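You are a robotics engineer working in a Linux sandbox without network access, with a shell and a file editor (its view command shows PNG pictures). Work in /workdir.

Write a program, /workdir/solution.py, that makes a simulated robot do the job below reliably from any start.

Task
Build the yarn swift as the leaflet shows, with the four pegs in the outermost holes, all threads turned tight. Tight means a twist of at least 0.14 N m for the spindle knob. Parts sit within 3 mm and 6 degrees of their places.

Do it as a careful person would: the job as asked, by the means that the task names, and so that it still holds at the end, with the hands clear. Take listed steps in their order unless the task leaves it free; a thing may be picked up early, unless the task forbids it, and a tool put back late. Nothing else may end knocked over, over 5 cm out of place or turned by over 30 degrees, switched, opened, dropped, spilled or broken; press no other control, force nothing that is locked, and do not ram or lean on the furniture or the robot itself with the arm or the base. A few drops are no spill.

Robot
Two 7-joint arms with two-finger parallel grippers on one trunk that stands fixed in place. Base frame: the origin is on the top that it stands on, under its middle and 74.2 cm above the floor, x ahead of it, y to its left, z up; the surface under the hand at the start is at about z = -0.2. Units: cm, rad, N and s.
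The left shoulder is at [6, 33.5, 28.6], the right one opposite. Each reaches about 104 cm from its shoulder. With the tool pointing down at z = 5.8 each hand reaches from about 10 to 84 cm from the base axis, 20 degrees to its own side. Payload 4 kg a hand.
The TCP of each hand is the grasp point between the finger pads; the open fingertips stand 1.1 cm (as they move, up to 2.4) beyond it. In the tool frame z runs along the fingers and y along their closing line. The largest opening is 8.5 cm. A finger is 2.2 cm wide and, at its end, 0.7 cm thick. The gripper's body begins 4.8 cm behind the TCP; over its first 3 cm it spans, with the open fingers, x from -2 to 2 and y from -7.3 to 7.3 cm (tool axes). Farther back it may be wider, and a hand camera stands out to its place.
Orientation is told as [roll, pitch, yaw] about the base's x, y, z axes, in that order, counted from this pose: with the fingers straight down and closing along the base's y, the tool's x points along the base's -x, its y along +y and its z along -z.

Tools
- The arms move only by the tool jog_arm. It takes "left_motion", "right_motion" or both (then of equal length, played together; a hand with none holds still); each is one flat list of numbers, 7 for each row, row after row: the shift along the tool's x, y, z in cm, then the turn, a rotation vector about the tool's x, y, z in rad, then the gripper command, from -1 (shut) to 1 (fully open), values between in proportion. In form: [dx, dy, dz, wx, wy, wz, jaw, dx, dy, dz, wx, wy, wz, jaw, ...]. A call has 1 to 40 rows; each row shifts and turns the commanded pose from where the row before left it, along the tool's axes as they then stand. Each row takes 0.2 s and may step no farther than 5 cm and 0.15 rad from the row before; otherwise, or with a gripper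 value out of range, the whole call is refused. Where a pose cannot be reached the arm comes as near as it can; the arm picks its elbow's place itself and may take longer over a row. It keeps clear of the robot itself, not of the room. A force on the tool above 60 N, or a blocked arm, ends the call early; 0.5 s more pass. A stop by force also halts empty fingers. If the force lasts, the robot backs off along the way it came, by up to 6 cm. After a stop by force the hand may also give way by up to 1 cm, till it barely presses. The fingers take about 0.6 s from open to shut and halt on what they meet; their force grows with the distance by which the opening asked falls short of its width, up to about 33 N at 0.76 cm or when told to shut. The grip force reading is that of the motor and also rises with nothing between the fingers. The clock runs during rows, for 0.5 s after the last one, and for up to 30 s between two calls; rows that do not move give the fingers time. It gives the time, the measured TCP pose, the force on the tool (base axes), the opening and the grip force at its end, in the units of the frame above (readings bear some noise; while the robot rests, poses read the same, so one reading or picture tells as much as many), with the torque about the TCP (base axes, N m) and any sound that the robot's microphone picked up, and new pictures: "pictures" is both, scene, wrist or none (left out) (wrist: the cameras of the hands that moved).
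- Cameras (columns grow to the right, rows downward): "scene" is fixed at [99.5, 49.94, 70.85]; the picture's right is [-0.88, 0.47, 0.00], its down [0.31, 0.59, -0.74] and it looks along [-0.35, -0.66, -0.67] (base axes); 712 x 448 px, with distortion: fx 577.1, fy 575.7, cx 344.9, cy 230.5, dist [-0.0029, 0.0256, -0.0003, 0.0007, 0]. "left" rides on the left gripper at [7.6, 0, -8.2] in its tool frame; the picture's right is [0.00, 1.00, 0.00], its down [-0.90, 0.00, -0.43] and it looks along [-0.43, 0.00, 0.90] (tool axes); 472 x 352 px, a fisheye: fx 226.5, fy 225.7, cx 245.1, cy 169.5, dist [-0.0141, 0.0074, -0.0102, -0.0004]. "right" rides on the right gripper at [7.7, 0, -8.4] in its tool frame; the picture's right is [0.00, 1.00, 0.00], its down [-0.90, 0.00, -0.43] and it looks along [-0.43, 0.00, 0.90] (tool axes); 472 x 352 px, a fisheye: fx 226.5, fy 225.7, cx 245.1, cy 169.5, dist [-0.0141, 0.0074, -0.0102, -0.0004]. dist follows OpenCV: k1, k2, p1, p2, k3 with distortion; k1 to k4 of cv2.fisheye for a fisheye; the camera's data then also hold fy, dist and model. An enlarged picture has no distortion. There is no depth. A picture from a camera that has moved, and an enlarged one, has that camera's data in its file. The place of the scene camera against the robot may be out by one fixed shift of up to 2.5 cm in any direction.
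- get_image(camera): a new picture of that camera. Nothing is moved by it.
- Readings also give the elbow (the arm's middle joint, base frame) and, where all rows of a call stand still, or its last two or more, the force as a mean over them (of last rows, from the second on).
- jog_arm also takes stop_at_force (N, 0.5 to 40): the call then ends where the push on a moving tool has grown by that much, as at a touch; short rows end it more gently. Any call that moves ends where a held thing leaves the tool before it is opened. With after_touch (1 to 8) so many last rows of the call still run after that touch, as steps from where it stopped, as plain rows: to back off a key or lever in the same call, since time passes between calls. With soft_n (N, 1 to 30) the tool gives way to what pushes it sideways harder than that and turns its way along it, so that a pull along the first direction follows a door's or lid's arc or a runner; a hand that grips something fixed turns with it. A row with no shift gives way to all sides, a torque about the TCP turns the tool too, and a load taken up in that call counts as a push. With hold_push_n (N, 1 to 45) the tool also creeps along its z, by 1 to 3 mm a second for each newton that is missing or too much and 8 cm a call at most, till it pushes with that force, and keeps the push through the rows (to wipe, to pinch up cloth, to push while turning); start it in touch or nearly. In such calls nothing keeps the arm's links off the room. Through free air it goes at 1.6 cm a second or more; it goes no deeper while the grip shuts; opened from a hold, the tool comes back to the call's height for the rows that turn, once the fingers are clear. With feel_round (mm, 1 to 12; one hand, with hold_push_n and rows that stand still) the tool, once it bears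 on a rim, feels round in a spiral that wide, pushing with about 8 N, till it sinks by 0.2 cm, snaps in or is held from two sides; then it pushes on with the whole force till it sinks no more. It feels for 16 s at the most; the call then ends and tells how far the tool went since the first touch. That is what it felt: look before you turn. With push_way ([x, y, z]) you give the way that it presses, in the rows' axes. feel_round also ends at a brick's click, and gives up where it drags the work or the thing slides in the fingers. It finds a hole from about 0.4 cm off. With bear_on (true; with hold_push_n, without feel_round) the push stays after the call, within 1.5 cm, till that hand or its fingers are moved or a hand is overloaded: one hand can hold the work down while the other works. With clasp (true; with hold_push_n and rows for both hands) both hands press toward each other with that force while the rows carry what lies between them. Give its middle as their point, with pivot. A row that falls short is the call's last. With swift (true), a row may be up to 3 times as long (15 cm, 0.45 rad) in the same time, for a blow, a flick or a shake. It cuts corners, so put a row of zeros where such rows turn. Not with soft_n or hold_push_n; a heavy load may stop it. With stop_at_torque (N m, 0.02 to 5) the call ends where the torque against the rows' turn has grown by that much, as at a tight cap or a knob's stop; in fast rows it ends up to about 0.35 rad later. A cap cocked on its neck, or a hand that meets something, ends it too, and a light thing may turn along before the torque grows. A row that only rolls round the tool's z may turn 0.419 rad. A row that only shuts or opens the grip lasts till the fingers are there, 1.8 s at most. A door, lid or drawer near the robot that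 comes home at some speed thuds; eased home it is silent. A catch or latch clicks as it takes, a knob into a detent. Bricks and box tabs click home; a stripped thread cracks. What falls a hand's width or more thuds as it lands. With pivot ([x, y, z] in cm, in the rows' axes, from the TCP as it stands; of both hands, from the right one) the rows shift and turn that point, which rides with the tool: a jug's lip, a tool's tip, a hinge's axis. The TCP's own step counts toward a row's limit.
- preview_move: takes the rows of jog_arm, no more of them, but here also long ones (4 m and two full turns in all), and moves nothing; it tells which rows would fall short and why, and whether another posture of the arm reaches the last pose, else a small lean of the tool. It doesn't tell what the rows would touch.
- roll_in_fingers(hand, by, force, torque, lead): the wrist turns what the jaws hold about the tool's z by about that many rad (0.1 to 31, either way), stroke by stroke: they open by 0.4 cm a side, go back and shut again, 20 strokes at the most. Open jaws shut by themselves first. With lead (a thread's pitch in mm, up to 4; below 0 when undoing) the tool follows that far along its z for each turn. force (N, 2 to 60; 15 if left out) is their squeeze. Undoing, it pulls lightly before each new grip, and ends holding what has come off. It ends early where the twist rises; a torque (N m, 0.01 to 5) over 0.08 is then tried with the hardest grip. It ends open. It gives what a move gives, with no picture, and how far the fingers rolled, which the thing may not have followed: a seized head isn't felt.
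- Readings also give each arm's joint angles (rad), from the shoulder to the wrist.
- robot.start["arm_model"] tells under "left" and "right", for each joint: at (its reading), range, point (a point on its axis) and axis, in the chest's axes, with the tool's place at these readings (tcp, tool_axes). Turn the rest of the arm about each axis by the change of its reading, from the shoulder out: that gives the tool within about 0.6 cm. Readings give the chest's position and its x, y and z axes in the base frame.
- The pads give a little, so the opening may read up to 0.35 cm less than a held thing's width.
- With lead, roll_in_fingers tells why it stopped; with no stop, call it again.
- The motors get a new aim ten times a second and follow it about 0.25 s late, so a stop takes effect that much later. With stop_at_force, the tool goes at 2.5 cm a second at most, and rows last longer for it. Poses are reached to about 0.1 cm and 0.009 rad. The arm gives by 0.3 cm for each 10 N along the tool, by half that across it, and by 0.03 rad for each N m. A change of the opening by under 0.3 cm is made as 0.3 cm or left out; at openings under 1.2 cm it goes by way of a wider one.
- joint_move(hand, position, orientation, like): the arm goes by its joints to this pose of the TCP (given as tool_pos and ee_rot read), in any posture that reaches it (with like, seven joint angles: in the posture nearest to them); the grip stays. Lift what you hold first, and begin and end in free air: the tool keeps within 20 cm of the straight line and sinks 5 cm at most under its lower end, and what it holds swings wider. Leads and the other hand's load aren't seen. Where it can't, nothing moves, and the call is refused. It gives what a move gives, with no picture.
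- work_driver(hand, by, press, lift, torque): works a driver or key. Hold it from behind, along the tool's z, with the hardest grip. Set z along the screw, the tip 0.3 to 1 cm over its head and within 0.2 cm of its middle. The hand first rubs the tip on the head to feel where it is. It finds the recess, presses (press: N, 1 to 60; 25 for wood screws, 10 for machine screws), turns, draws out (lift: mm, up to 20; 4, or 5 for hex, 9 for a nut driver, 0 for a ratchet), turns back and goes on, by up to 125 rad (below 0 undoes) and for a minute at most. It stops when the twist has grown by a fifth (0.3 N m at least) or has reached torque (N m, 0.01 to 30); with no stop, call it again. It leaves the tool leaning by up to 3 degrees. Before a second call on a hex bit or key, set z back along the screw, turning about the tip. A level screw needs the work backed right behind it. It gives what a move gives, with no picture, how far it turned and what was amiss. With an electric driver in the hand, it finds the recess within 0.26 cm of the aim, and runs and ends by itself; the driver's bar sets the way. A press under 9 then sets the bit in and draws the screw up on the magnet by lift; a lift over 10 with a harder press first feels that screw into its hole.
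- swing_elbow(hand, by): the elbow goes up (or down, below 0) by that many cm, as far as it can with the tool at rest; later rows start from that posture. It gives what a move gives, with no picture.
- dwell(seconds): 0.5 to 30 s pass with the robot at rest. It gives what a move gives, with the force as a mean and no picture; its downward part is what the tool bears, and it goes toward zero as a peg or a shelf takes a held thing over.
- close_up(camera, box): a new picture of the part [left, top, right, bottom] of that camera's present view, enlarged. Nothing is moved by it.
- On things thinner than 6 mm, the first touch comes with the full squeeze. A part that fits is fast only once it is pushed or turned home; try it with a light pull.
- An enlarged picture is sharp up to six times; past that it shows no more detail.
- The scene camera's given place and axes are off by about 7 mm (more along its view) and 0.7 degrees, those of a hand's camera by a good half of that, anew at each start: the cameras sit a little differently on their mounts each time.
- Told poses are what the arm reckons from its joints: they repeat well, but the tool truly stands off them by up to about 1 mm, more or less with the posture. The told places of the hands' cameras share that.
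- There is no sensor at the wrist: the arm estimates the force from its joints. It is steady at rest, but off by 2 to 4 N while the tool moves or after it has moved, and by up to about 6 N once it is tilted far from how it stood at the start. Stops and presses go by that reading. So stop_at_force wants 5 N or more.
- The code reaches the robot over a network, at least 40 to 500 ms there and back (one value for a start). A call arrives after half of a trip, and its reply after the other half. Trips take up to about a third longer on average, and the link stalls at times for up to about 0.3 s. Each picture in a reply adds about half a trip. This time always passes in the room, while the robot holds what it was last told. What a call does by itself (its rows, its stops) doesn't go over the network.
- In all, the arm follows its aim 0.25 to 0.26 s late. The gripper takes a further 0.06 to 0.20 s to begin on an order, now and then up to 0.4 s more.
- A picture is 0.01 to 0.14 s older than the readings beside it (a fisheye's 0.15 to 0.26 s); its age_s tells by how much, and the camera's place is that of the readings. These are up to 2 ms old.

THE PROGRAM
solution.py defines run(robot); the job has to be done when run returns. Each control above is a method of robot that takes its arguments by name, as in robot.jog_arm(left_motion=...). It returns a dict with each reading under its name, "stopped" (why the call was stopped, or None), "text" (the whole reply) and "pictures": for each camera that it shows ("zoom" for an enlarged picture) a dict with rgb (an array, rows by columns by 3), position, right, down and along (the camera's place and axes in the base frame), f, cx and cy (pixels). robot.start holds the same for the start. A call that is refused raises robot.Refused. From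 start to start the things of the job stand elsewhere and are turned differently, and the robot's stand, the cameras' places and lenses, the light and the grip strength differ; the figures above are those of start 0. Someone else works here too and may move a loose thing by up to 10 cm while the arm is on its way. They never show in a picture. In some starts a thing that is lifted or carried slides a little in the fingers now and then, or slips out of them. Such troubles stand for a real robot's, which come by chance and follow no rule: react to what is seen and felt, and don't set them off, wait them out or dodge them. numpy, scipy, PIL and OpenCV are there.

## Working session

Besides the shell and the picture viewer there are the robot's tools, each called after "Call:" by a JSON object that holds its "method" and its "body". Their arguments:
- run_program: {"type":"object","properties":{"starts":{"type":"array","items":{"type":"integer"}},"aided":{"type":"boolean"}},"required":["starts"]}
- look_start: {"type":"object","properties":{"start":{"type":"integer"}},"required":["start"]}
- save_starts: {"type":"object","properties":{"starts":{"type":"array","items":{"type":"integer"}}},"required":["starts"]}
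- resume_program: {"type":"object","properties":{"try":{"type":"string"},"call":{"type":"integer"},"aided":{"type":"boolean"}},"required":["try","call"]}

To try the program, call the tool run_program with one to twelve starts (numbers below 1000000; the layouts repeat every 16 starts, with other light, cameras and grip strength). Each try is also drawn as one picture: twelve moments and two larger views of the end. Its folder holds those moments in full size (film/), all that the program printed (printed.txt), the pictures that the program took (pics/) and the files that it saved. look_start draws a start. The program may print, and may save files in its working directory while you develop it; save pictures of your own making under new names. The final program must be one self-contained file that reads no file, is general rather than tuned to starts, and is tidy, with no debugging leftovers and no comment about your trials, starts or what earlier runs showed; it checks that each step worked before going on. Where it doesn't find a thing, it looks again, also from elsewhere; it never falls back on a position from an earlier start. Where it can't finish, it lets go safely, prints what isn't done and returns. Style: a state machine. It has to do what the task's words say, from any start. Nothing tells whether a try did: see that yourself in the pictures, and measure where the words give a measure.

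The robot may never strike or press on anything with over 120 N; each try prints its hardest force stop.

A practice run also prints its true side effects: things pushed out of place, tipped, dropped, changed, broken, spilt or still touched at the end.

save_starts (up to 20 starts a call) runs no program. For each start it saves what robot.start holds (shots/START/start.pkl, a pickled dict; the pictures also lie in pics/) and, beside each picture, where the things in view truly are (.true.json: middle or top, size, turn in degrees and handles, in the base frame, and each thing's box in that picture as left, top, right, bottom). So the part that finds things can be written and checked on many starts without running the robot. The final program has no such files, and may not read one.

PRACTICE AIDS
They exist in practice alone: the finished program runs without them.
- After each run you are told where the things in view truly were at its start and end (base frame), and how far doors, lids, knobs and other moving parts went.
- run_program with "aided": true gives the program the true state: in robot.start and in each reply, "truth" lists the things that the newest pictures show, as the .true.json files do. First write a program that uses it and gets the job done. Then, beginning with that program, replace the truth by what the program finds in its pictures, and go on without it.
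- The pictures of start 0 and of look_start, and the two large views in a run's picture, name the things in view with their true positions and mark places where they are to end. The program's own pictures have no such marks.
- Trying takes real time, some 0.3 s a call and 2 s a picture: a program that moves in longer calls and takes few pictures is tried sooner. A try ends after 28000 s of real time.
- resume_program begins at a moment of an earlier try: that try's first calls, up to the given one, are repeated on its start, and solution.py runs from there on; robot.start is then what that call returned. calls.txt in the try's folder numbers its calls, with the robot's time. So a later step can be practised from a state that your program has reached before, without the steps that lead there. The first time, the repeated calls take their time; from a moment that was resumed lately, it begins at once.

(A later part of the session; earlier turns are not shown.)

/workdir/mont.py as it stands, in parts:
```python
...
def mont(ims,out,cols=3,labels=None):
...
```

Call:
{"method": "run_program", "body": {"starts": [336,400,401,402,403,404,405,406,412,413,414,415]}}

```text
start 336: the program ran to its end; ended at 1201 s after 495 calls; force stops 0; side effects: none; picture: runs/052_start336/film.png
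truly, at the start (base frame, cm): cross foot middle [76.2, -40.5, 1.6], turned 97.0 degrees; spacer bush middle [70.6, -10.2, 2.1], turned -25.0 degrees; dark swift arm middle [51.5, -20.7, 1.7], turned 90.0 degrees; pale swift arm middle [44.9, -25.6, 1.7], turned 94.0 degrees; nylon collar middle [68.0, -24.9, 1.2], turned -100.0 degrees; yarn peg middle [65.9, 24.7, 6.6], turned 93.0 degrees; yarn peg middle [59.1, 24.3, 6.6], turned 93.0 degrees; yarn peg middle [52.2, 23.9, 6.6], turned 93.0 degrees; yarn peg middle [45.4, 23.5, 6.6], turned 93.0 degrees; spindle knob middle [60.9, -38.3, 1.8], turned -6.0 degrees; yarn swift leaflet middle [24.7, -30.4, 12.9], turned 85.0 degrees; yarn swift project board middle [57.8, -12.2, 1.2], turned 93.0 degrees; swift base middle [56.9, 2.5, 5.2], turned 93.0 degrees; duster middle [36.9, 42.6, 1.3], its own corners [[42.8, 40.9, 1.0], [41.7, 49.1, -0.2], [29.2, 35.6, -0.2], [34.9, 28.7, 0.0]], 32% lying open
truly, at the end (base frame, cm): cross foot middle [57.1, 2.6, 1.7], turned 178.0 degrees; spacer bush middle [57.1, 2.7, 4.1], turned 45.0 degrees; dark swift arm middle [57.1, 2.7, 6.4], turned 133.0 degrees; pale swift arm middle [57.1, 2.7, 6.4], turned 43.0 degrees; nylon collar middle [57.1, 2.7, 7.9], turned -75.0 degrees; yarn peg middle [45.1, 15.5, 11.3], turned 103.0 degrees; yarn peg middle [69.9, 14.7, 11.3], turned 118.0 degrees; yarn peg middle [44.3, -9.3, 11.3], turned 13.0 degrees; yarn peg middle [69.1, -10.1, 11.3], turned 44.0 degrees; spindle knob middle [57.1, 2.6, 9.6], turned -21.0 degrees; duster middle [36.9, 42.6, 1.3], its own corners [[42.8, 40.9, 1.0], [41.7, 49.1, -0.2], [29.2, 35.6, -0.2], [34.9, 28.7, 0.0]], 32% lying open; purple band t-shirt middle [42.9, -72.7, 4.1], its own corners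 (two of the hem, then the upper outer ends) [[55.9, -71.9, 0.2], [42.2, -75.2, -0.1], [52.4, -59.8, -0.1], [51.1, -78.6, -0.1]], the middle of its top edge [29.9, -70.6, 0.3], 13% lying open; yarn swift leaflet middle [24.7, -30.4, 12.9], turned 85.0 degrees
The swift is built.

start 400: the program ran to its end; ended at 1290 s after 607 calls; force stops 0; side effects: none; picture: runs/052_start400/film.png
truly, at the start (base frame, cm): cross foot middle [76.2, -40.5, 1.6], turned 97.0 degrees; spacer bush middle [70.6, -10.2, 2.1], turned -25.0 degrees; dark swift arm middle [51.5, -20.7, 1.7], turned 90.0 degrees; pale swift arm middle [44.9, -25.6, 1.7], turned 94.0 degrees; nylon collar middle [68.0, -24.9, 1.2], turned -100.0 degrees; yarn peg middle [65.9, 24.7, 6.6], turned 93.0 degrees; yarn peg middle [59.1, 24.3, 6.6], turned 93.0 degrees; yarn peg middle [52.2, 23.9, 6.6], turned 93.0 degrees; yarn peg middle [45.4, 23.5, 6.6], turned 93.0 degrees; spindle knob middle [60.9, -38.3, 1.8], turned -6.0 degrees; yarn swift leaflet middle [24.7, -30.4, 12.9], turned 85.0 degrees; swift base middle [56.9, 2.5, 5.2], turned 93.0 degrees; yarn swift project board middle [57.8, -12.2, 1.2], turned 93.0 degrees; duster middle [36.9, 42.6, 1.3], its own corners [[42.8, 40.9, 1.0], [41.7, 49.1, -0.2], [29.2, 35.6, -0.2], [34.9, 28.7, 0.0]], 32% lying open
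truly, at the end (base frame, cm): cross foot middle [57.1, 2.5, 1.7], turned -177.0 degrees; spacer bush middle [57.1, 2.5, 4.1], turned -77.0 degrees; dark swift arm middle [57.1, 2.5, 6.4], turned -42.0 degrees; pale swift arm middle [57.1, 2.5, 6.4], turned 48.0 degrees; nylon collar middle [57.1, 2.5, 7.9], turned -71.0 degrees; yarn peg middle [44.1, 14.2, 11.3], turned 108.0 degrees; yarn peg middle [68.9, 15.6, 11.3], turned 123.0 degrees; yarn peg middle [45.3, -10.5, 11.3], turned 19.0 degrees; yarn peg middle [70.2, -9.2, 11.3], turned 48.0 degrees; spindle knob middle [57.1, 2.5, 9.6], turned -16.0 degrees; duster middle [36.9, 42.6, 1.3], its own corners [[42.8, 40.9, 1.0], [41.7, 49.1, -0.2], [29.2, 35.6, -0.2], [34.9, 28.7, 0.0]], 32% lying open; purple band t-shirt middle [42.9, -72.7, 4.1], its own corners (two of the hem, then the upper outer ends) [[55.9, -71.9, 0.2], [42.2, -75.2, -0.1], [52.4, -59.8, -0.1], [51.1, -78.6, -0.1]], the middle of its top edge [29.9, -70.6, 0.3], 13% lying open; yarn swift leaflet middle [24.7, -30.4, 12.9], turned 85.0 degrees
The swift is built.

start 401: the program ran to its end; ended at 1006 s after 501 calls; force stops 0; side effects: none; picture: runs/052_start401/film.png
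truly, at the start (base frame, cm): cross foot middle [69.9, -28.3, 1.2], turned 78.0 degrees; spacer bush middle [56.2, -13.5, 1.5], turned -63.0 degrees; dark swift arm middle [50.8, -20.2, 1.2], turned 86.0 degrees; pale swift arm middle [43.7, -19.7, 1.2], turned 86.0 degrees; nylon collar middle [56.9, -6.3, 0.7], turned -49.0 degrees; yarn peg middle [68.7, 32.6, 5.9], turned 86.0 degrees; yarn peg middle [62.1, 33.0, 5.9], turned 86.0 degrees; yarn peg middle [55.5, 33.5, 5.9], turned 86.0 degrees; yarn peg middle [49.0, 34.0, 5.9], turned 86.0 degrees; spindle knob middle [72.1, -11.0, 1.0], turned 67.0 degrees; swift base middle [57.4, 12.4, 4.5], turned 86.0 degrees; yarn swift project board middle [56.4, -1.7, 0.7], turned 86.0 degrees; yarn swift leaflet middle [23.3, -4.4, 12.8], turned 90.0 degrees; duster middle [42.7, 55.3, 0.8], its own corners [[48.3, 52.9, 0.5], [48.3, 61.1, -0.7], [34.2, 49.4, -0.7], [38.9, 41.8, -0.5]], 32% lying open
truly, at the end (base frame, cm): cross foot middle [57.5, 12.4, 1.2], turned -3.0 degrees; dark swift arm middle [57.5, 12.4, 5.7], turned 131.0 degrees; pale swift arm middle [57.5, 12.4, 5.7], turned 41.0 degrees; nylon collar middle [57.5, 12.5, 7.1], turned -32.0 degrees; yarn peg middle [70.2, 23.6, 10.4], turned 86.0 degrees; yarn peg middle [46.3, 25.2, 10.4], turned 87.0 degrees; yarn peg middle [68.7, -0.2, 10.4], turned 11.0 degrees; yarn peg middle [44.7, 1.3, 10.4], turned 72.0 degrees; spindle knob middle [57.5, 12.5, 8.8], turned 69.0 degrees; duster middle [42.7, 55.3, 0.8], its own corners [[48.3, 52.9, 0.5], [48.3, 61.1, -0.7], [34.2, 49.4, -0.7], [38.9, 41.8, -0.5]], 32% lying open; purple band t-shirt middle [33.7, -59.8, 3.6], its own corners (two of the hem, then the upper outer ends) [[46.7, -60.7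, -0.3], [32.7, -62.2, -0.6], [44.8, -48.3, -0.6], [41.1, -66.7, -0.6]], the middle of its top edge [21.1, -56.0, -0.2], 13% lying open
The swift is built.

start 402: the program ran to its end; ended at 1531 s after 662 calls; force stops 0; side effects: none; picture: runs/052_start402/film.png
truly, at the start (base frame, cm): cross foot middle [67.6, -18.8, 1.1], turned 92.0 degrees; spacer bush middle [53.0, -23.0, 1.4], turned 92.0 degrees; dark swift arm middle [53.4, 5.9, 1.1], turned 85.0 degrees; pale swift arm middle [46.0, -12.6, 1.1], turned 85.0 degrees; nylon collar middle [64.6, 7.2, 0.6], turned 50.0 degrees; yarn peg middle [71.4, 39.5, 5.8], turned 85.0 degrees; yarn peg middle [64.8, 40.0, 5.8], turned 85.0 degrees; yarn peg middle [58.3, 40.5, 5.8], turned 85.0 degrees; yarn peg middle [51.7, 41.1, 5.8], turned 85.0 degrees; spindle knob middle [59.2, -13.2, 1.2], turned -66.0 degrees; yarn swift leaflet middle [22.7, -3.9, 12.0], turned 77.0 degrees; duster middle [45.6, 62.4, 0.7], its own corners [[51.2, 59.9, 0.4], [51.3, 68.1, -0.8], [37.1, 56.5, -0.8], [41.7, 48.9, -0.6]], 32% lying open; swift base middle [59.9, 19.4, 4.4], turned 85.0 degrees; yarn swift project board middle [58.8, 5.3, 0.6], turned 85.0 degrees
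truly, at the end (base frame, cm): cross foot middle [59.8, 19.4, 1.1], turned -3.0 degrees; dark swift arm middle [59.8, 19.3, 5.6], turned 131.0 degrees; pale swift arm middle [59.8, 19.3, 5.6], turned -139.0 degrees; nylon collar middle [59.8, 19.4, 7.0], turned 66.0 degrees; yarn peg middle [72.7, 30.5, 10.3], turned 71.0 degrees; yarn peg middle [48.7, 32.3, 10.3], turned 100.0 degrees; yarn peg middle [46.9, 8.3, 10.3], turned 56.0 degrees; yarn peg middle [70.9, 6.4, 10.3], turned 101.0 degrees; spindle knob middle [59.8, 19.4, 8.7], turned 152.0 degrees; purple band t-shirt middle [35.5, -52.6, 3.5], its own corners (two of the hem, then the upper outer ends) [[48.6, -53.7, -0.4], [34.6, -55.0, -0.7], [46.8, -41.2, -0.7], [42.9, -59.6, -0.7]], the middle of its top edge [23.0, -48.7, -0.3], 13% lying open; duster middle [45.6, 62.4, 0.7], its own corners [[51.2, 59.9, 0.4], [51.3, 68.1, -0.8], [37.1, 56.5, -0.8], [41.7, 48.9, -0.6]], 32% lying open
peg 1: it doesn't go on in this grip
peg 2: it doesn't go on in this grip
peg 2: it doesn't go on in this grip
peg 2: it doesn't go on in this grip
The swift is built.

start 403: the program ran to its end; ended at 1248 s after 576 calls; force stops 0; side effects: none; picture: runs/052_start403/film.png
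truly, at the start (base frame, cm): cross foot middle [68.8, -16.7, 0.9], turned 87.0 degrees; spacer bush middle [60.3, -7.8, 1.3], turned 76.0 degrees; dark swift arm middle [54.5, -10.9, 0.9], turned 87.0 degrees; pale swift arm middle [47.5, -10.6, 0.9], turned 87.0 degrees; nylon collar middle [60.2, -1.5, 0.5], turned 123.0 degrees; yarn peg middle [71.2, 42.1, 5.6], turned 87.0 degrees; yarn peg middle [64.6, 42.4, 5.6], turned 87.0 degrees; yarn peg middle [58.0, 42.7, 5.6], turned 87.0 degrees; yarn peg middle [51.5, 43.1, 5.6], turned 87.0 degrees; spindle knob middle [61.1, -23.2, 1.0], turned -4.0 degrees; yarn swift leaflet middle [25.7, -4.8, 13.1], turned 80.0 degrees; duster middle [44.7, 64.4, 0.6], its own corners [[50.4, 62.1, 0.3], [50.2, 70.3, -0.9], [36.3, 58.2, -0.9], [41.3, 50.8, -0.7]], 32% lying open; yarn swift project board middle [59.7, 7.7, 0.5], turned 87.0 degrees; swift base middle [60.3, 21.8, 4.3], turned 87.0 degrees
truly, at the end (base frame, cm): cross foot middle [60.8, 21.8, 0.9], turned -1.0 degrees; spacer bush middle [60.8, 21.8, 3.2], turned 152.0 degrees; dark swift arm middle [60.8, 21.8, 5.4], turned 134.0 degrees; pale swift arm middle [60.8, 21.8, 5.4], turned -136.0 degrees; nylon collar middle [60.8, 21.8, 6.8], turned 138.0 degrees; yarn peg middle [72.9, 33.5, 10.1], turned 74.0 degrees; yarn peg middle [49.1, 34.0, 10.1], turned 103.0 degrees; yarn peg middle [72.5, 9.6, 10.1], turned 28.0 degrees; yarn peg middle [48.6, 10.1, 10.1], turned 59.0 degrees; spindle knob middle [60.8, 21.8, 8.5], turned 75.0 degrees; purple band t-shirt middle [38.3, -50.9, 3.4], its own corners (two of the hem, then the upper outer ends) [[51.4, -51.6, -0.5], [37.4, -53.3, -0.8], [49.2, -39.1, -0.8], [45.9, -57.7, -0.8]], the middle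 of its top edge [25.7, -47.4, -0.4], 13% lying open; duster middle [44.7, 64.4, 0.6], its own corners [[50.4, 62.1, 0.3], [50.2, 70.3, -0.9], [36.3, 58.2, -0.9], [41.3, 50.8, -0.7]], 32% lying open
pale arm: stopped in row 5 (left hand): the held thing left the tool; the commanded pose is now the measured one
The swift is built.

start 404: the program ran to its end; ended at 1065 s after 513 calls; force stops 0; side effects: none; picture: runs/052_start404/film.png
truly, at the start (base frame, cm): cross foot middle [68.9, -16.8, 1.6], turned 95.0 degrees; spacer bush middle [61.1, 1.6, 2.0], turned 68.0 degrees; dark swift arm middle [53.7, -12.8, 1.6], turned 95.0 degrees; pale swift arm middle [46.6, -13.4, 1.6], turned 95.0 degrees; nylon collar middle [69.7, 2.6, 1.1], turned 1.0 degrees; yarn peg middle [63.3, 42.9, 6.4], turned 95.0 degrees; yarn peg middle [56.7, 42.4, 6.4], turned 95.0 degrees; yarn peg middle [50.0, 41.8, 6.4], turned 95.0 degrees; yarn peg middle [43.3, 41.2, 6.4], turned 95.0 degrees; spindle knob middle [61.6, -24.9, 1.7], turned 113.0 degrees; yarn swift leaflet middle [18.9, -5.5, 12.0], turned 94.0 degrees; yarn swift project board middle [56.4, 6.6, 1.1], turned 95.0 degrees; swift base middle [55.2, 20.9, 5.0], turned 95.0 degrees; duster middle [34.0, 60.9, 1.2], its own corners [[40.0, 59.3, 0.9], [38.7, 67.4, -0.3], [26.6, 53.6, -0.3], [32.4, 46.9, -0.1]], 32% lying open
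truly, at the end (base frame, cm): cross foot middle [55.5, 20.8, 1.6], turned 5.0 degrees; dark swift arm middle [55.5, 20.8, 6.2], turned 140.0 degrees; pale swift arm middle [55.5, 20.8, 6.2], turned -130.0 degrees; nylon collar middle [55.5, 20.8, 7.6], turned 24.0 degrees; yarn peg middle [66.6, 34.0, 10.9], turned 110.0 degrees; yarn peg middle [42.3, 31.8, 11.0], turned 80.0 degrees; yarn peg middle [68.7, 9.7, 11.0], turned 110.0 degrees; yarn peg middle [44.4, 7.6, 10.9], turned 65.0 degrees; spindle knob middle [55.5, 20.8, 9.3], turned 40.0 degrees; purple band t-shirt middle [43.0, -54.2, 4.0], its own corners (two of the hem, then the upper outer ends) [[56.0, -53.2, 0.1], [42.4, -56.8, -0.2], [52.2, -41.2, -0.2], [51.4, -60.0, -0.2]], the middle of its top edge [30.0, -52.5, 0.2], 13% lying open; duster middle [34.0, 60.9, 1.2], its own corners [[40.0, 59.3, 0.9], [38.7, 67.4, -0.3], [26.6, 53.6, -0.3], [32.4, 46.9, -0.1]], 32% lying open
The swift is built.

start 405: the program ran to its end; ended at 1252 s after 514 calls; force stops 0; side effects: none; picture: runs/052_start405/film.png
truly, at the start (base frame, cm): cross foot middle [69.6, -15.5, 1.4], turned 90.0 degrees; spacer bush middle [70.4, 7.2, 1.8], turned -141.0 degrees; dark swift arm middle [54.5, -10.1, 1.4], turned 90.0 degrees; pale swift arm middle [47.2, -10.1, 1.4], turned 90.0 degrees; nylon collar middle [64.2, 2.0, 0.9], turned -111.0 degrees; yarn peg middle [69.2, 45.6, 6.3], turned 90.0 degrees; yarn peg middle [62.4, 45.6, 6.3], turned 90.0 degrees; yarn peg middle [55.5, 45.6, 6.3], turned 90.0 degrees; yarn peg middle [48.7, 45.6, 6.3], turned 90.0 degrees; spindle knob middle [74.4, -1.9, 1.5], turned 146.0 degrees; yarn swift leaflet middle [23.0, -2.9, 12.8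], turned 79.0 degrees; swift base middle [58.9, 24.0, 4.9], turned 90.0 degrees; yarn swift project board middle [58.9, 9.4, 0.9], turned 90.0 degrees; duster middle [41.4, 65.3, 0.9], its own corners [[47.1, 63.3, 0.7], [46.5, 71.4, -0.5], [33.3, 58.8, -0.5], [38.5, 51.6, -0.3]], 32% lying open
truly, at the end (base frame, cm): cross foot middle [59.2, 23.8, 1.4], turned -180.0 degrees; dark swift arm middle [59.2, 23.8, 6.1], turned 135.0 degrees; pale swift arm middle [59.2, 23.8, 6.0], turned -134.0 degrees; nylon collar middle [59.3, 23.9, 7.5], turned -96.0 degrees; yarn peg middle [71.5, 36.3, 10.9], turned 76.0 degrees; yarn peg middle [46.7, 36.2, 10.9], turned 151.0 degrees; yarn peg middle [71.7, 11.5, 10.9], turned 105.0 degrees; yarn peg middle [47.0, 11.3, 10.9], turned -30.0 degrees; spindle knob middle [59.2, 23.9, 9.3], turned 109.0 degrees; purple band t-shirt middle [40.3, -50.1, 3.8], its own corners (two of the hem, then the upper outer ends) [[53.3, -50.2, -0.1], [39.5, -52.6, -0.4], [50.6, -37.9, -0.5], [48.2, -56.6, -0.5]], the middle of its top edge [27.4, -47.2, -0.1], 13% lying open; duster middle [41.4, 65.3, 0.9], its own corners [[47.1, 63.3, 0.7], [46.5, 71.4, -0.5], [33.3, 58.8, -0.5], [38.5, 51.6, -0.3]], 32% lying open
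cross foot: it is no longer where it was
The swift is built.

start 406: the program ran to its end; ended at 1055 s after 531 calls; force stops 0; side effects: none; picture: runs/052_start406/film.png
truly, at the start (base frame, cm): cross foot middle [68.2, -25.3, 1.1], turned 88.0 degrees; spacer bush middle [64.0, -6.0, 1.5], turned -136.0 degrees; dark swift arm middle [53.4, -19.5, 1.1], turned 88.0 degrees; pale swift arm middle [45.0, -23.5, 1.1], turned -92.0 degrees; nylon collar middle [59.3, -22.8, 0.6], turned 177.0 degrees; yarn peg middle [69.7, 35.1, 6.0], turned 88.0 degrees; yarn peg middle [63.0, 35.3, 6.0], turned 88.0 degrees; yarn peg middle [56.2, 35.5, 6.0], turned 88.0 degrees; yarn peg middle [49.5, 35.8, 6.0], turned 88.0 degrees; spindle knob middle [73.4, -19.0, 1.2], turned 123.0 degrees; yarn swift leaflet middle [24.3, -4.3, 11.5], turned 94.0 degrees; yarn swift project board middle [58.4, -0.4, 0.6], turned 88.0 degrees; swift base middle [58.9, 14.0, 4.6], turned 88.0 degrees
truly, at the end (base frame, cm): cross foot middle [58.9, 13.9, 1.1], turned -4.0 degrees; dark swift arm middle [58.9, 13.8, 5.8], turned 131.0 degrees; pale swift arm middle [58.9, 13.8, 5.7], turned -139.0 degrees; nylon collar middle [58.9, 13.8, 7.2], turned -154.0 degrees; yarn peg middle [47.5, 26.9, 10.6], turned 42.0 degrees; yarn peg middle [71.9, 25.3, 10.6], turned 54.0 degrees; yarn peg middle [45.9, 2.3, 10.6], turned -41.0 degrees; yarn peg middle [70.3, 0.8, 10.6], turned 116.0 degrees; spindle knob middle [58.9, 13.9, 8.9], turned 143.0 degrees; purple band t-shirt middle [37.9, -59.3, 3.6], its own corners (two of the hem, then the upper outer ends) [[50.9, -59.8, -0.4], [37.0, -61.7, -0.6], [48.6, -47.4, -0.7], [45.6, -66.0, -0.7]], the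 middle of its top edge [25.2, -56.0, -0.3], 13% lying open; duster middle [42.7, 56.1, 0.7], its own corners [[48.4, 53.8, 0.4], [48.0, 62.0, -0.7], [34.4, 49.8, -0.7], [39.4, 42.4, -0.6]], 32% lying open
The swift is built.

start 412: the program ran to its end; ended at 1062 s after 541 calls; force stops 0; side effects: none; picture: runs/052_start412/film.png
truly, at the start (base frame, cm): cross foot middle [72.8, -4.4, 1.0], turned 91.0 degrees; spacer bush middle [70.8, 11.7, 1.8], turned 38.0 degrees; dark swift arm middle [65.3, 2.8, 1.4], turned 93.0 degrees; pale swift arm middle [45.0, -1.9, 1.4], turned 85.0 degrees; nylon collar middle [59.9, -8.4, 0.9], turned 32.0 degrees; yarn peg middle [65.4, 45.3, 6.1], turned 91.0 degrees; yarn peg middle [58.8, 45.2, 6.1], turned 91.0 degrees; yarn peg middle [52.2, 45.1, 6.1], turned 91.0 degrees; yarn peg middle [45.7, 45.0, 6.1], turned 91.0 degrees; spindle knob middle [53.0, -18.4, 1.5], turned -148.0 degrees; purple band t-shirt middle [38.2, -49.5, 3.9], its own corners (two of the hem, then the upper outer ends) [[51.2, -49.4, 0.0], [37.4, -52.0, -0.3], [48.3, -37.1, -0.4], [46.2, -55.8, -0.4]], the middle of its top edge [25.3, -46.8, 0.0], 13% lying open; swift base middle [55.8, 24.3, 4.8], turned 91.0 degrees; duster middle [37.6, 66.0, 1.0], its own corners [[43.4, 64.0, 0.8], [42.8, 72.1, -0.4], [29.7, 59.3, -0.4], [35.0, 52.2, -0.2]], 32% lying open; yarn swift project board middle [56.0, 10.2, 0.9], turned 91.0 degrees
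truly, at the end (base frame, cm): cross foot middle [56.1, 24.1, 1.4], turned 1.0 degrees; dark swift arm middle [56.1, 24.1, 5.9], turned -44.0 degrees; pale swift arm middle [56.0, 24.1, 5.9], turned -134.0 degrees; nylon collar middle [56.0, 24.1, 7.3], turned 59.0 degrees; yarn peg middle [67.7, 36.3, 10.6], turned 91.0 degrees; yarn peg middle [43.8, 35.7, 10.6], turned 91.0 degrees; yarn peg middle [68.2, 12.4, 10.6], turned 106.0 degrees; yarn peg middle [44.3, 11.9, 10.6], turned 136.0 degrees; spindle knob middle [56.0, 24.1, 9.0], turned -113.0 degrees; purple band t-shirt middle [38.2, -49.5, 3.9], its own corners (two of the hem, then the upper outer ends) [[51.2, -49.4, 0.0], [37.4, -52.0, -0.3], [48.3, -37.1, -0.4], [46.2, -55.8, -0.4]], the middle of its top edge [25.3, -46.8, 0.0], 13% lying open; duster middle [37.6, 66.0, 1.0], its own corners [[43.4, 64.0, 0.8], [42.8, 72.1, -0.4], [29.7, 59.3, -0.4], [35.0, 52.2, -0.2]], 32% lying open; swift base middle [56.0, 24.1, 4.8], turned 90.0 degrees
The swift is built.

start 413: the program ran to its end; ended at 1130 s after 551 calls; force stops 0; side effects: none; picture: runs/052_start413/film.png
truly, at the start (base frame, cm): cross foot middle [66.9, -27.3, 1.4], turned 81.0 degrees; spacer bush middle [75.4, -10.2, 1.0], turned -83.0 degrees; dark swift arm middle [52.6, -16.5, 1.4], turned 88.0 degrees; pale swift arm middle [45.6, -16.2, 1.4], turned 88.0 degrees; nylon collar middle [62.1, 0.4, 0.9], turned 119.0 degrees; yarn peg middle [68.5, 36.2, 6.1], turned 88.0 degrees; yarn peg middle [62.0, 36.4, 6.1], turned 88.0 degrees; yarn peg middle [55.5, 36.7, 6.1], turned 88.0 degrees; yarn peg middle [49.0, 36.9, 6.1], turned 88.0 degrees; spindle knob middle [59.9, -15.4, 1.5],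 turned -94.0 degrees; duster middle [41.9, 58.5, 1.0], its own corners [[47.6, 56.3, 0.8], [47.3, 64.4, -0.4], [33.6, 52.3, -0.4], [38.6, 44.9, -0.2]], 32% lying open; yarn swift leaflet middle [22.1, -4.1, 13.1], turned 101.0 degrees; yarn swift project board middle [57.5, 2.0, 0.9], turned 88.0 degrees
truly, at the end (base frame, cm): cross foot middle [58.3, 15.8, 1.4], turned -4.0 degrees; spacer bush middle [58.3, 15.8, 3.6], turned -131.0 degrees; dark swift arm middle [58.3, 15.8, 5.9], turned 130.0 degrees; pale swift arm middle [58.3, 15.8, 5.9], turned -140.0 degrees; nylon collar middle [58.3, 15.8, 7.2], turned 130.0 degrees; yarn peg middle [47.6, 28.7, 10.5], turned 40.0 degrees; yarn peg middle [71.2, 26.6, 10.5], turned 55.0 degrees; yarn peg middle [45.5, 5.1, 10.5], turned -20.0 degrees; yarn peg middle [69.0, 3.0, 10.5], turned 115.0 degrees; spindle knob middle [58.3, 15.8, 8.9], turned -57.0 degrees; purple band t-shirt middle [36.8, -56.8, 3.9], its own corners (two of the hem, then the upper outer ends) [[49.8, -57.4, 0.0], [35.9, -59.3, -0.3], [47.5, -45.0, -0.4], [44.5, -63.5, -0.4]], the middle of its top edge [24.1, -53.5, 0.0], 13% lying open; duster middle [41.9, 58.5, 1.0], its own corners [[47.6, 56.3, 0.8], [47.3, 64.4, -0.4], [33.6, 52.3, -0.4], [38.6, 44.9, -0.2]], 32% lying open
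The swift is built.

start 414: the program ran to its end; ended at 1107 s after 544 calls; force stops 0; side effects: none; picture: runs/052_start414/film.png
truly, at the start (base frame, cm): cross foot middle [68.0, -36.4, 1.6], turned 90.0 degrees; spacer bush middle [63.5, -27.4, 2.0], turned 80.0 degrees; dark swift arm middle [53.4, -31.2, 1.6], turned 90.0 degrees; pale swift arm middle [46.4, -31.1, 1.6], turned 90.0 degrees; nylon collar middle [61.3, -14.1, 1.2], turned -64.0 degrees; yarn peg middle [67.9, 22.7, 6.4], turned 90.0 degrees; yarn peg middle [61.3, 22.7, 6.4], turned 90.0 degrees; yarn peg middle [54.7, 22.8, 6.4], turned 90.0 degrees; yarn peg middle [48.1, 22.8, 6.4], turned 90.0 degrees; spindle knob middle [73.2, -27.7, 1.7], turned 34.0 degrees; yarn swift leaflet middle [27.7, -31.4, 13.6], turned 93.0 degrees; swift base middle [57.9, 1.8, 5.0], turned 90.0 degrees; yarn swift project board middle [57.8, -12.3, 1.2], turned 90.0 degrees; duster middle [40.5, 43.7, 1.3], its own corners [[46.3, 41.6, 1.0], [45.7, 49.8, -0.2], [32.4, 37.2, -0.2], [37.6, 30.0, 0.0]], 32% lying open
truly, at the end (base frame, cm): cross foot middle [58.0, 2.0, 1.6], turned 177.0 degrees; spacer bush middle [58.0, 2.0, 3.9], turned 167.0 degrees; dark swift arm middle [58.0, 2.0, 6.2], turned -47.0 degrees; pale swift arm middle [58.0, 2.0, 6.1], turned 43.0 degrees; nylon collar middle [58.0, 2.0, 7.6], turned -101.0 degrees; yarn peg middle [46.5, 14.4, 10.9], turned 118.0 degrees; yarn peg middle [70.5, 13.6, 10.9], turned 58.0 degrees; yarn peg middle [45.6, -9.5, 10.9], turned 13.0 degrees; yarn peg middle [69.6, -10.5, 10.9], turned 118.0 degrees; spindle knob middle [58.0, 2.0, 9.3], turned 1.0 degrees; duster middle [40.5, 43.7, 1.3], its own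 corners [[46.3, 41.6, 1.0], [45.7, 49.8, -0.2], [32.4, 37.2, -0.2], [37.6, 30.0, 0.0]], 32% lying open; yarn swift leaflet middle [27.7, -31.4, 13.6], turned 93.0 degrees; purple band t-shirt middle [38.9, -71.7, 4.1], its own corners (two of the hem, then the upper outer ends) [[52.0, -71.9, 0.2], [38.1, -74.2, -0.1], [49.3, -59.6, -0.1], [46.8, -78.2, -0.1]], the middle of its top edge [26.1, -68.8, 0.3], 13% lying open
The swift is built.

start 415: the program ran to its end; ended at 1157 s after 553 calls; force stops 0; side effects: none; picture: runs/052_start415/film.png
truly, at the start (base frame, cm): cross foot middle [70.2, -17.9, 1.4], turned 97.0 degrees; spacer bush middle [61.4, 8.1, 1.8], turned -30.0 degrees; dark swift arm middle [54.3, -14.3, 1.4], turned 97.0 degrees; pale swift arm middle [46.9, -15.2, 1.4], turned 97.0 degrees; nylon collar middle [59.1, 2.0, 0.9], turned 162.0 degrees; yarn peg middle [62.6, 43.8, 6.3], turned 97.0 degrees; yarn peg middle [55.7, 43.0, 6.3], turned 97.0 degrees; yarn peg middle [48.8, 42.2, 6.3], turned 97.0 degrees; yarn peg middle [41.9, 41.4, 6.3], turned 97.0 degrees; spindle knob middle [59.9, -11.2, 1.5], turned -33.0 degrees; yarn swift leaflet middle [19.3, -4.1, 12.9], turned 101.0 degrees; duster middle [32.5, 59.5, 0.9], its own corners [[38.5, 58.1, 0.6], [37.0, 66.1, -0.5], [25.3, 52.0, -0.5], [31.3, 45.5, -0.4]], 32% lying open; yarn swift project board middle [56.5, 5.9, 0.9], turned 97.0 degrees; swift base middle [54.7, 20.7, 4.9], turned 97.0 degrees
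truly, at the end (base frame, cm): cross foot middle [54.9, 20.6, 1.4], turned 7.0 degrees; dark swift arm middle [54.9, 20.6, 6.1], turned 142.0 degrees; pale swift arm middle [54.9, 20.6, 6.1], turned -128.0 degrees; nylon collar middle [54.9, 20.6, 7.6], turned 168.0 degrees; yarn peg middle [40.9, 31.7, 11.1], turned 67.0 degrees; yarn peg middle [66.0, 34.7, 11.1], turned 127.0 degrees; yarn peg middle [43.9, 6.7, 11.1], turned 67.0 degrees; yarn peg middle [68.9, 9.6, 11.1], turned 112.0 degrees; spindle knob middle [54.9, 20.6, 9.4], turned 7.0 degrees; purple band t-shirt middle [44.9, -55.3, 3.8], its own corners (two of the hem, then the upper outer ends) [[57.9, -53.9, -0.2], [44.4, -57.8, -0.4], [53.7, -42.0, -0.5], [53.5, -60.8, -0.5]], the middle of its top edge [31.8, -53.9, -0.1], 13% lying open; duster middle [32.5, 59.5, 0.9], its own corners [[38.5, 58.1, 0.6], [37.0, 66.1, -0.5], [25.3, 52.0, -0.5], [31.3, 45.5, -0.4]], 32% lying open
The swift is built.
```

View /workdir/runs/052_start402/film.png

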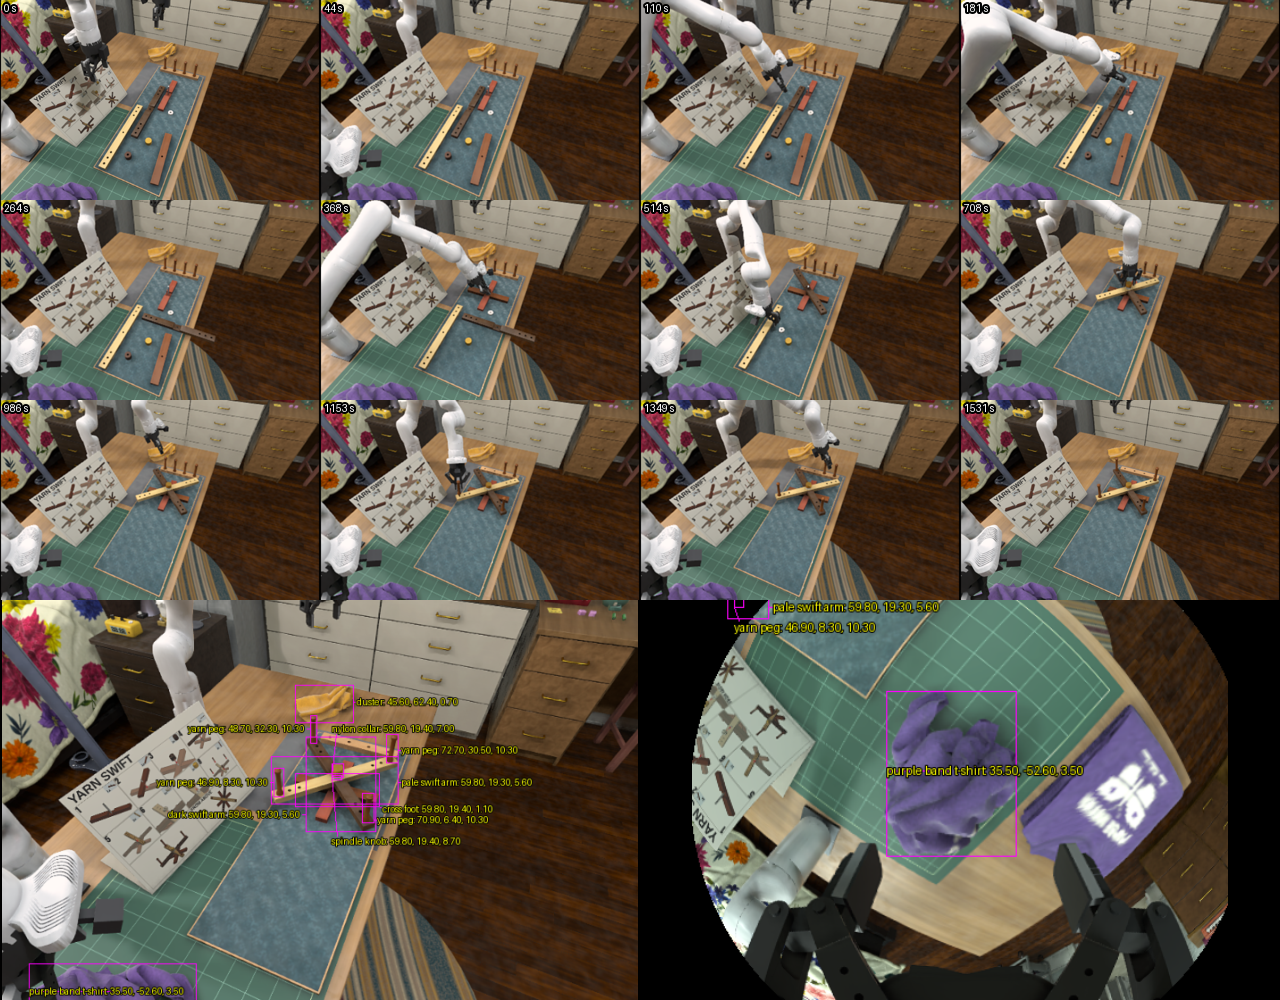

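```bash
cd /workdir; cmp solution.py bak/solution_052.py && echo same; ls runs/052_start402; ls runs/052_start402/pics | wc -l; cut -c1-150 runs/052_start402/calls.txt | sed -n 395,480p
```

```text
same
calls.txt
film
film.png
pics
printed.txt
solution.py
412
395 996.2 s jog_arm
396 996.6 s get_image
397 998.7 s jog_arm
398 1003.7 s jog_arm
399 1005.2 s jog_arm
400 1007.3 s jog_arm
401 1012.1 s jog_arm
402 1012.5 s close_up
403 1015.2 s jog_arm
404 1015.6 s close_up
405 1018.0 s jog_arm
406 1019.4 s jog_arm
407 1022.3 s jog_arm
408 1022.6 s close_up
409 1024.9 s jog_arm
410 1026.8 s jog_arm
411 1027.2 s close_up
412 1030.2 s jog_arm
413 1030.5 s close_up
414 1033.2 s jog_arm
415 1034.5 s jog_arm
416 1037.4 s jog_arm
417 1037.8 s close_up
418 1039.9 s jog_arm
419 1041.9 s jog_arm
420 1042.4 s close_up
421 1045.4 s jog_arm
422 1045.8 s close_up
423 1048.4 s jog_arm
424 1049.7 s jog_arm
425 1052.6 s jog_arm
426 1053.0 s close_up
427 1055.3 s jog_arm
428 1059.2 s jog_arm
429 1059.7 s close_up
430 1062.5 s jog_arm
431 1062.9 s close_up
432 1070.3 s jog_arm
433 1070.7 s close_up
434 1073.4 s jog_arm
435 1073.9 s close_up
436 1076.2 s jog_arm
437 1077.6 s jog_arm
438 1080.5 s jog_arm
439 1081.0 s close_up
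440 1082.9 s jog_arm
441 1084.5 s jog_arm
442 1086.0 s jog_arm
443 1088.2 s jog_arm
444 1088.7 s close_up
445 1091.2 s jog_arm
446 1091.6 s close_up
447 1095.2 s jog_arm
448 1095.7 s close_up
449 1098.3 s jog_arm
450 1098.8 s close_up
451 1106.5 s jog_arm
452 1106.9 s close_up
453 1109.5 s jog_arm
454 1109.9 s close_up
455 1114.9 s jog_arm
456 1115.3 s get_image
457 1117.3 s jog_arm
458 1122.2 s jog_arm
459 1123.6 s jog_arm
460 1125.7 s jog_arm
461 1130.4 s jog_arm
462 1130.8 s close_up
463 1133.6 s jog_arm
464 1134.0 s close_up
465 1136.5 s jog_arm
466 1137.8 s jog_arm
467 1140.7 s jog_arm
468 1141.2 s close_up
469 1143.3 s jog_arm
470 1145.3 s jog_arm
471 1145.7 s close_up
472 1148.7 s jog_arm
473 1149.1 s close_up
474 1151.7 s jog_arm
475 1153.1 s jog_arm
476 1156.0 s jog_arm
477 1156.4 s close_up
478 1158.5 s jog_arm
479 1160.4 s jog_arm
480 1160.9 s close_up
```

```bash
cd /workdir && ls runs/052_start402/pics | sed -n '1,6p;250,262p'; cat runs/052_start402/printed.txt; grep -n "close_up\|get_image" runs/052_start402/calls.txt | awk '{print NR, $0}' | sed -n 112,200p | tr '\n' ';'; cat dev/tail.py; cat mont.py
```

```text
000_left.json
000_left.png
000_right.json
000_right.png
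000_scene.json
000_scene.png
482_zoom.png
484_zoom.json
484_zoom.png
488_zoom.json
488_zoom.png
493_zoom.json
493_zoom.png
495_zoom.json
495_zoom.png
498_zoom.json
498_zoom.png
500_zoom.json
500_zoom.png
peg 1: it doesn't go on in this grip
peg 2: it doesn't go on in this grip
peg 2: it doesn't go on in this grip
peg 2: it doesn't go on in this grip
The swift is built.
112 404:404 1015.6 s close_up;113 408:408 1022.6 s close_up;114 411:411 1027.2 s close_up;115 413:413 1030.5 s close_up;116 417:417 1037.8 s close_up;117 420:420 1042.4 s close_up;118 422:422 1045.8 s close_up;119 426:426 1053.0 s close_up;120 429:429 1059.7 s close_up;121 431:431 1062.9 s close_up;122 433:433 1070.7 s close_up;123 435:435 1073.9 s close_up;124 439:439 1081.0 s close_up;125 444:444 1088.7 s close_up;126 446:446 1091.6 s close_up;127 448:448 1095.7 s close_up;128 450:450 1098.8 s close_up;129 452:452 1106.9 s close_up;130 454:454 1109.9 s close_up;131 456:456 1115.3 s get_image;132 462:462 1130.8 s close_up;133 464:464 1134.0 s close_up;134 468:468 1141.2 s close_up;135 471:471 1145.7 s close_up;136 473:473 1149.1 s close_up;137 477:477 1156.4 s close_up;138 480:480 1160.9 s close_up;139 482:482 1164.3 s close_up;140 486:486 1171.6 s close_up;141 489:489 1177.9 s close_up;142 491:491 1181.3 s close_up;143 493:493 1188.4 s close_up;144 495:495 1191.6 s close_up;145 499:499 1198.8 s close_up;146 502:502 1203.3 s close_up;147 504:504 1206.7 s close_up;148 508:508 1214.1 s close_up;149 511:511 1218.6 s close_up;150 513:513 1221.9 s close_up;151 517:517 1229.4 s close_up;152 520:520 1236.0 s close_up;153 522:522 1239.3 s close_up;154 524:524 1246.9 s close_up;155 526:526 1250.1 s close_up;156 530:530 1257.4 s close_up;157 533:533 1262.0 s close_up;158 535:535 1265.4 s close_up;159 539:539 1272.8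 s close_up;160 542:542 1277.4 s close_up;161 544:544 1280.8 s close_up;162 548:548 1288.2 s close_up;163 551:551 1294.9 s close_up;164 553:553 1298.2 s close_up;165 555:555 1306.4 s close_up;166 557:557 1309.6 s close_up;167 561:561 1320.0 s close_up;168 566:566 1327.6 s close_up;169 568:568 1330.5 s close_up;170 570:570 1334.6 s close_up;171 572:572 1337.6 s close_up;172 574:574 1346.0 s close_up;173 576:576 1349.0 s close_up;174 585:585 1373.0 s close_up;175 587:587 1376.0 s close_up;176 589:589 1385.0 s close_up;177 591:591 1388.0 s close_up;178 593:593 1394.3 s get_image;179 599:599 1408.7 s close_up;180 601:601 1411.8 s close_up;181 605:605 1419.2 s close_up;182 610:610 1426.8 s close_up;183 612:612 1429.8 s close_up;184 614:614 1432.8 s close_up;185 616:616 1435.7 s close_up;186 618:618 1444.2 s close_up;187 620:620 1447.2 s close_up;188 622:622 1452.7 s get_image;189 628:628 1466.2 s close_up;190 630:630 1469.5 s close_up;191 634:634 1476.7 s close_up;192 639:639 1484.5 s close_up;193 641:641 1487.4 s close_up;194 643:643 1490.8 s close_up;195 645:645 1493.8 s close_up;196 647:647 1502.0 s close_up;197 649:649 1505.0 s close_up;198 651:651 1509.1 s close_up;199 653:653 1512.0 s close_up;200 655:655 1516.6 s close_up;

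# ---- dev only
import pickle as _pk, time as _tm, traceback as _tb
np.set_printoptions(precision=3, suppress=True, linewidth=200)
class _Logged:
    def __init__(s, robot):
        s._r = robot; s.start = robot.start; s.Refused = robot.Refused; s.log = []; s.tag=''
    def __getstate__(s): return {}
    def __setstate__(s, d): pass
    def __getattr__(s, name):
        if name.startswith('_'): raise AttributeError(name)
        f = getattr(s._r, name)
        def call(**kw):
            r = f(**kw); s.log.append((name, kw, r, s.tag)); return r
        return call
def snapshot(j):
    b=j.bench; p=j.plan
    return b and dict(name=j.name,board=b.board.pose,scale=b.scale,parts={n:x.pose.copy() for n,x in b.parts.items()},fitted=list(b.fitted),active=j.crew.active.side,
        arms={a.side:{k:getattr(a,k) for k in('fix','aim','tool','gap','opening','roll','joints')} for a in j.crew.arms},
        plan=p and dict(vars(p),arm=p.arm.side),load=j.arm.load and j.arm.load.pose,goal=j.goal,drift=j.drift)
_S = {}
_run = run
def run(robot):
    L = _Logged(robot); t = _tm.time()
    try: _run(L)
    finally:
        _pk.dump(_S, open('snap.pkl', 'wb'))
        _pk.dump((L.start, L.log), open('log.pkl', 'wb'))
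        print('real', round(_tm.time() - t), 'cpu', round(_tm.process_time()), 'calls', len(L.log), 'from', round(t) % 10000)
import sys,pickle,numpy as np
from PIL import Image,ImageDraw
def mont(ims,out,cols=3,labels=None):
    w=max(i.shape[1] for i in ims);h=max(i.shape[0] for i in ims)
    rows=(len(ims)+cols-1)//cols
    M=Image.new('RGB',(w*min(cols,len(ims)),h*rows))
    d=ImageDraw.Draw(M)
    for k,i in enumerate(ims):
        M.paste(Image.fromarray(i),(w*(k%cols),h*(k//cols)))
        d.text((w*(k%cols)+3,h*(k//cols)+3),str(labels[k] if labels else k),fill=(255,255,0))
    M.save(out)
if __name__=='__main__':
    P=pickle.load(open(sys.argv[1]+'/pics.pkl','rb'))
    idx=[int(a) for a in sys.argv[3:]] or range(len(P))
    mont([P[i]['rgb'] for i in idx],'v/a.png',int(sys.argv[2]),[f"{i} {P[i]['tag']}" for i in idx])
```

```bash
cd /workdir && ls runs/052_start402/pics/*.png | sed 's/.*\///' | tr '\n' ' ' | cut -c1-3500
```

```text
000_left.png 000_right.png 000_scene.png 003_left.png 006_right.png 010_left.png 013_left.png 015_left.png 018_left.png 020_left.png 024_right.png 027_right.png 029_right.png 032_right.png 034_right.png 037_right.png 039_right.png 042_right.png 045_zoom.png 047_zoom.png 050_zoom.png 052_zoom.png 055_zoom.png 057_zoom.png 060_zoom.png 062_zoom.png 065_zoom.png 067_zoom.png 070_zoom.png 072_zoom.png 075_zoom.png 077_zoom.png 079_zoom.png 082_zoom.png 085_zoom.png 087_zoom.png 091_left.png 100_zoom.png 107_zoom.png 109_zoom.png 113_zoom.png 115_zoom.png 121_right.png 130_zoom.png 132_zoom.png 137_zoom.png 143_zoom.png 145_zoom.png 147_zoom.png 149_zoom.png 152_zoom.png 154_zoom.png 156_right.png 163_zoom.png 165_zoom.png 169_zoom.png 175_zoom.png 177_zoom.png 179_zoom.png 181_zoom.png 184_zoom.png 186_zoom.png 192_left.png 199_zoom.png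 206_zoom.png 208_zoom.png 210_zoom.png 212_zoom.png 214_left.png 221_zoom.png 223_zoom.png 227_zoom.png 233_zoom.png 235_zoom.png 237_zoom.png 239_zoom.png 241_zoom.png 243_zoom.png 246_left.png 252_zoom.png 254_zoom.png 258_zoom.png 264_zoom.png 266_zoom.png 268_zoom.png 270_zoom.png 272_zoom.png 274_zoom.png 276_left.png 279_zoom.png 281_zoom.png 283_left.png 289_zoom.png 291_zoom.png 296_zoom.png 301_zoom.png 303_zoom.png 305_zoom.png 307_zoom.png 309_zoom.png 311_zoom.png 314_left.png 320_zoom.png 322_zoom.png 427_zoom.png 429_zoom.png 431_zoom.png 433_zoom.png 435_zoom.png 437_zoom.png 440_zoom.png 442_zoom.png 444_left.png 450_zoom.png 452_zoom.png 456_zoom.png 459_zoom.png 461_zoom.png 465_zoom.png 469_zoom.png 471_zoom.png 475_zoom.png 478_zoom.png 480_zoom.png 482_zoom.png 484_zoom.png 488_zoom.png 493_zoom.png 495_zoom.png 498_zoom.png 500_zoom.png 502_zoom.png 504_zoom.png 506_left.png 512_zoom.png 514_zoom.png 518_zoom.png 521_zoom.png 523_zoom.png 528_zoom.png 531_zoom.png 533_zoom.png 537_zoom.png 540_zoom.png 542_zoom.png 544_zoom.png 546_zoom.png 550_zoom.png 553_zoom.png 555_zoom.png 559_zoom.png 563_zoom.png 565_zoom.png 569_zoom.png 572_zoom.png 574_zoom.png 576_zoom.png 578_zoom.png 582_zoom.png 585_zoom.png 587_zoom.png 591_zoom.png 594_zoom.png 597_zoom.png 601_zoom.png 604_zoom.png 606_zoom.png 608_zoom.png 610_zoom.png 614_zoom.png 619_zoom.png 621_zoom.png 623_zoom.png 625_zoom.png 627_zoom.png 630_zoom.png 639_zoom.png 641_zoom.png 643_zoom.png 645_zoom.png 647_left.png 653_zoom.png 655_zoom.png 659_zoom.png 665_zoom.png 667_zoom.png 669_zoom.png 671_zoom.png 673_zoom.png 675_zoom.png 677_left.png 683_zoom.png 685_zoom.png 689_zoom.png 694_zoom.png 696_zoom.png 698_zoom.png 700_zoom.png 703_zoom.png 705_zoom.png 707_zoom.png 709_zoom.png 711_zoom.png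 713_zoom.png 715_zoom.png 717_zoom.png 
```

```bash
cd /workdir && python3 - <<'E'
from mont import mont
from PIL import Image
import numpy as np
n=[450,452,456,482,484,488,512,514,518,608,610,614]
mont([np.array(Image.open(f'runs/052_start402/pics/{k}_zoom.png').convert('RGB').resize((420,420))) for k in n],'v/a.png',3,n)
E
cat runs/052_start402/pics/456_zoom.json
```

```text
{"position": [48.4, 5.57, 22.3], "right": [-0.9055, -0.4241, 0.0191], "down": [-0.4204, 0.902, 0.0981], "along": [-0.0588, 0.0808, -0.995], "f": 464.7, "cx": 236.1, "cy": 120.8, "age_s": 0.209}
```

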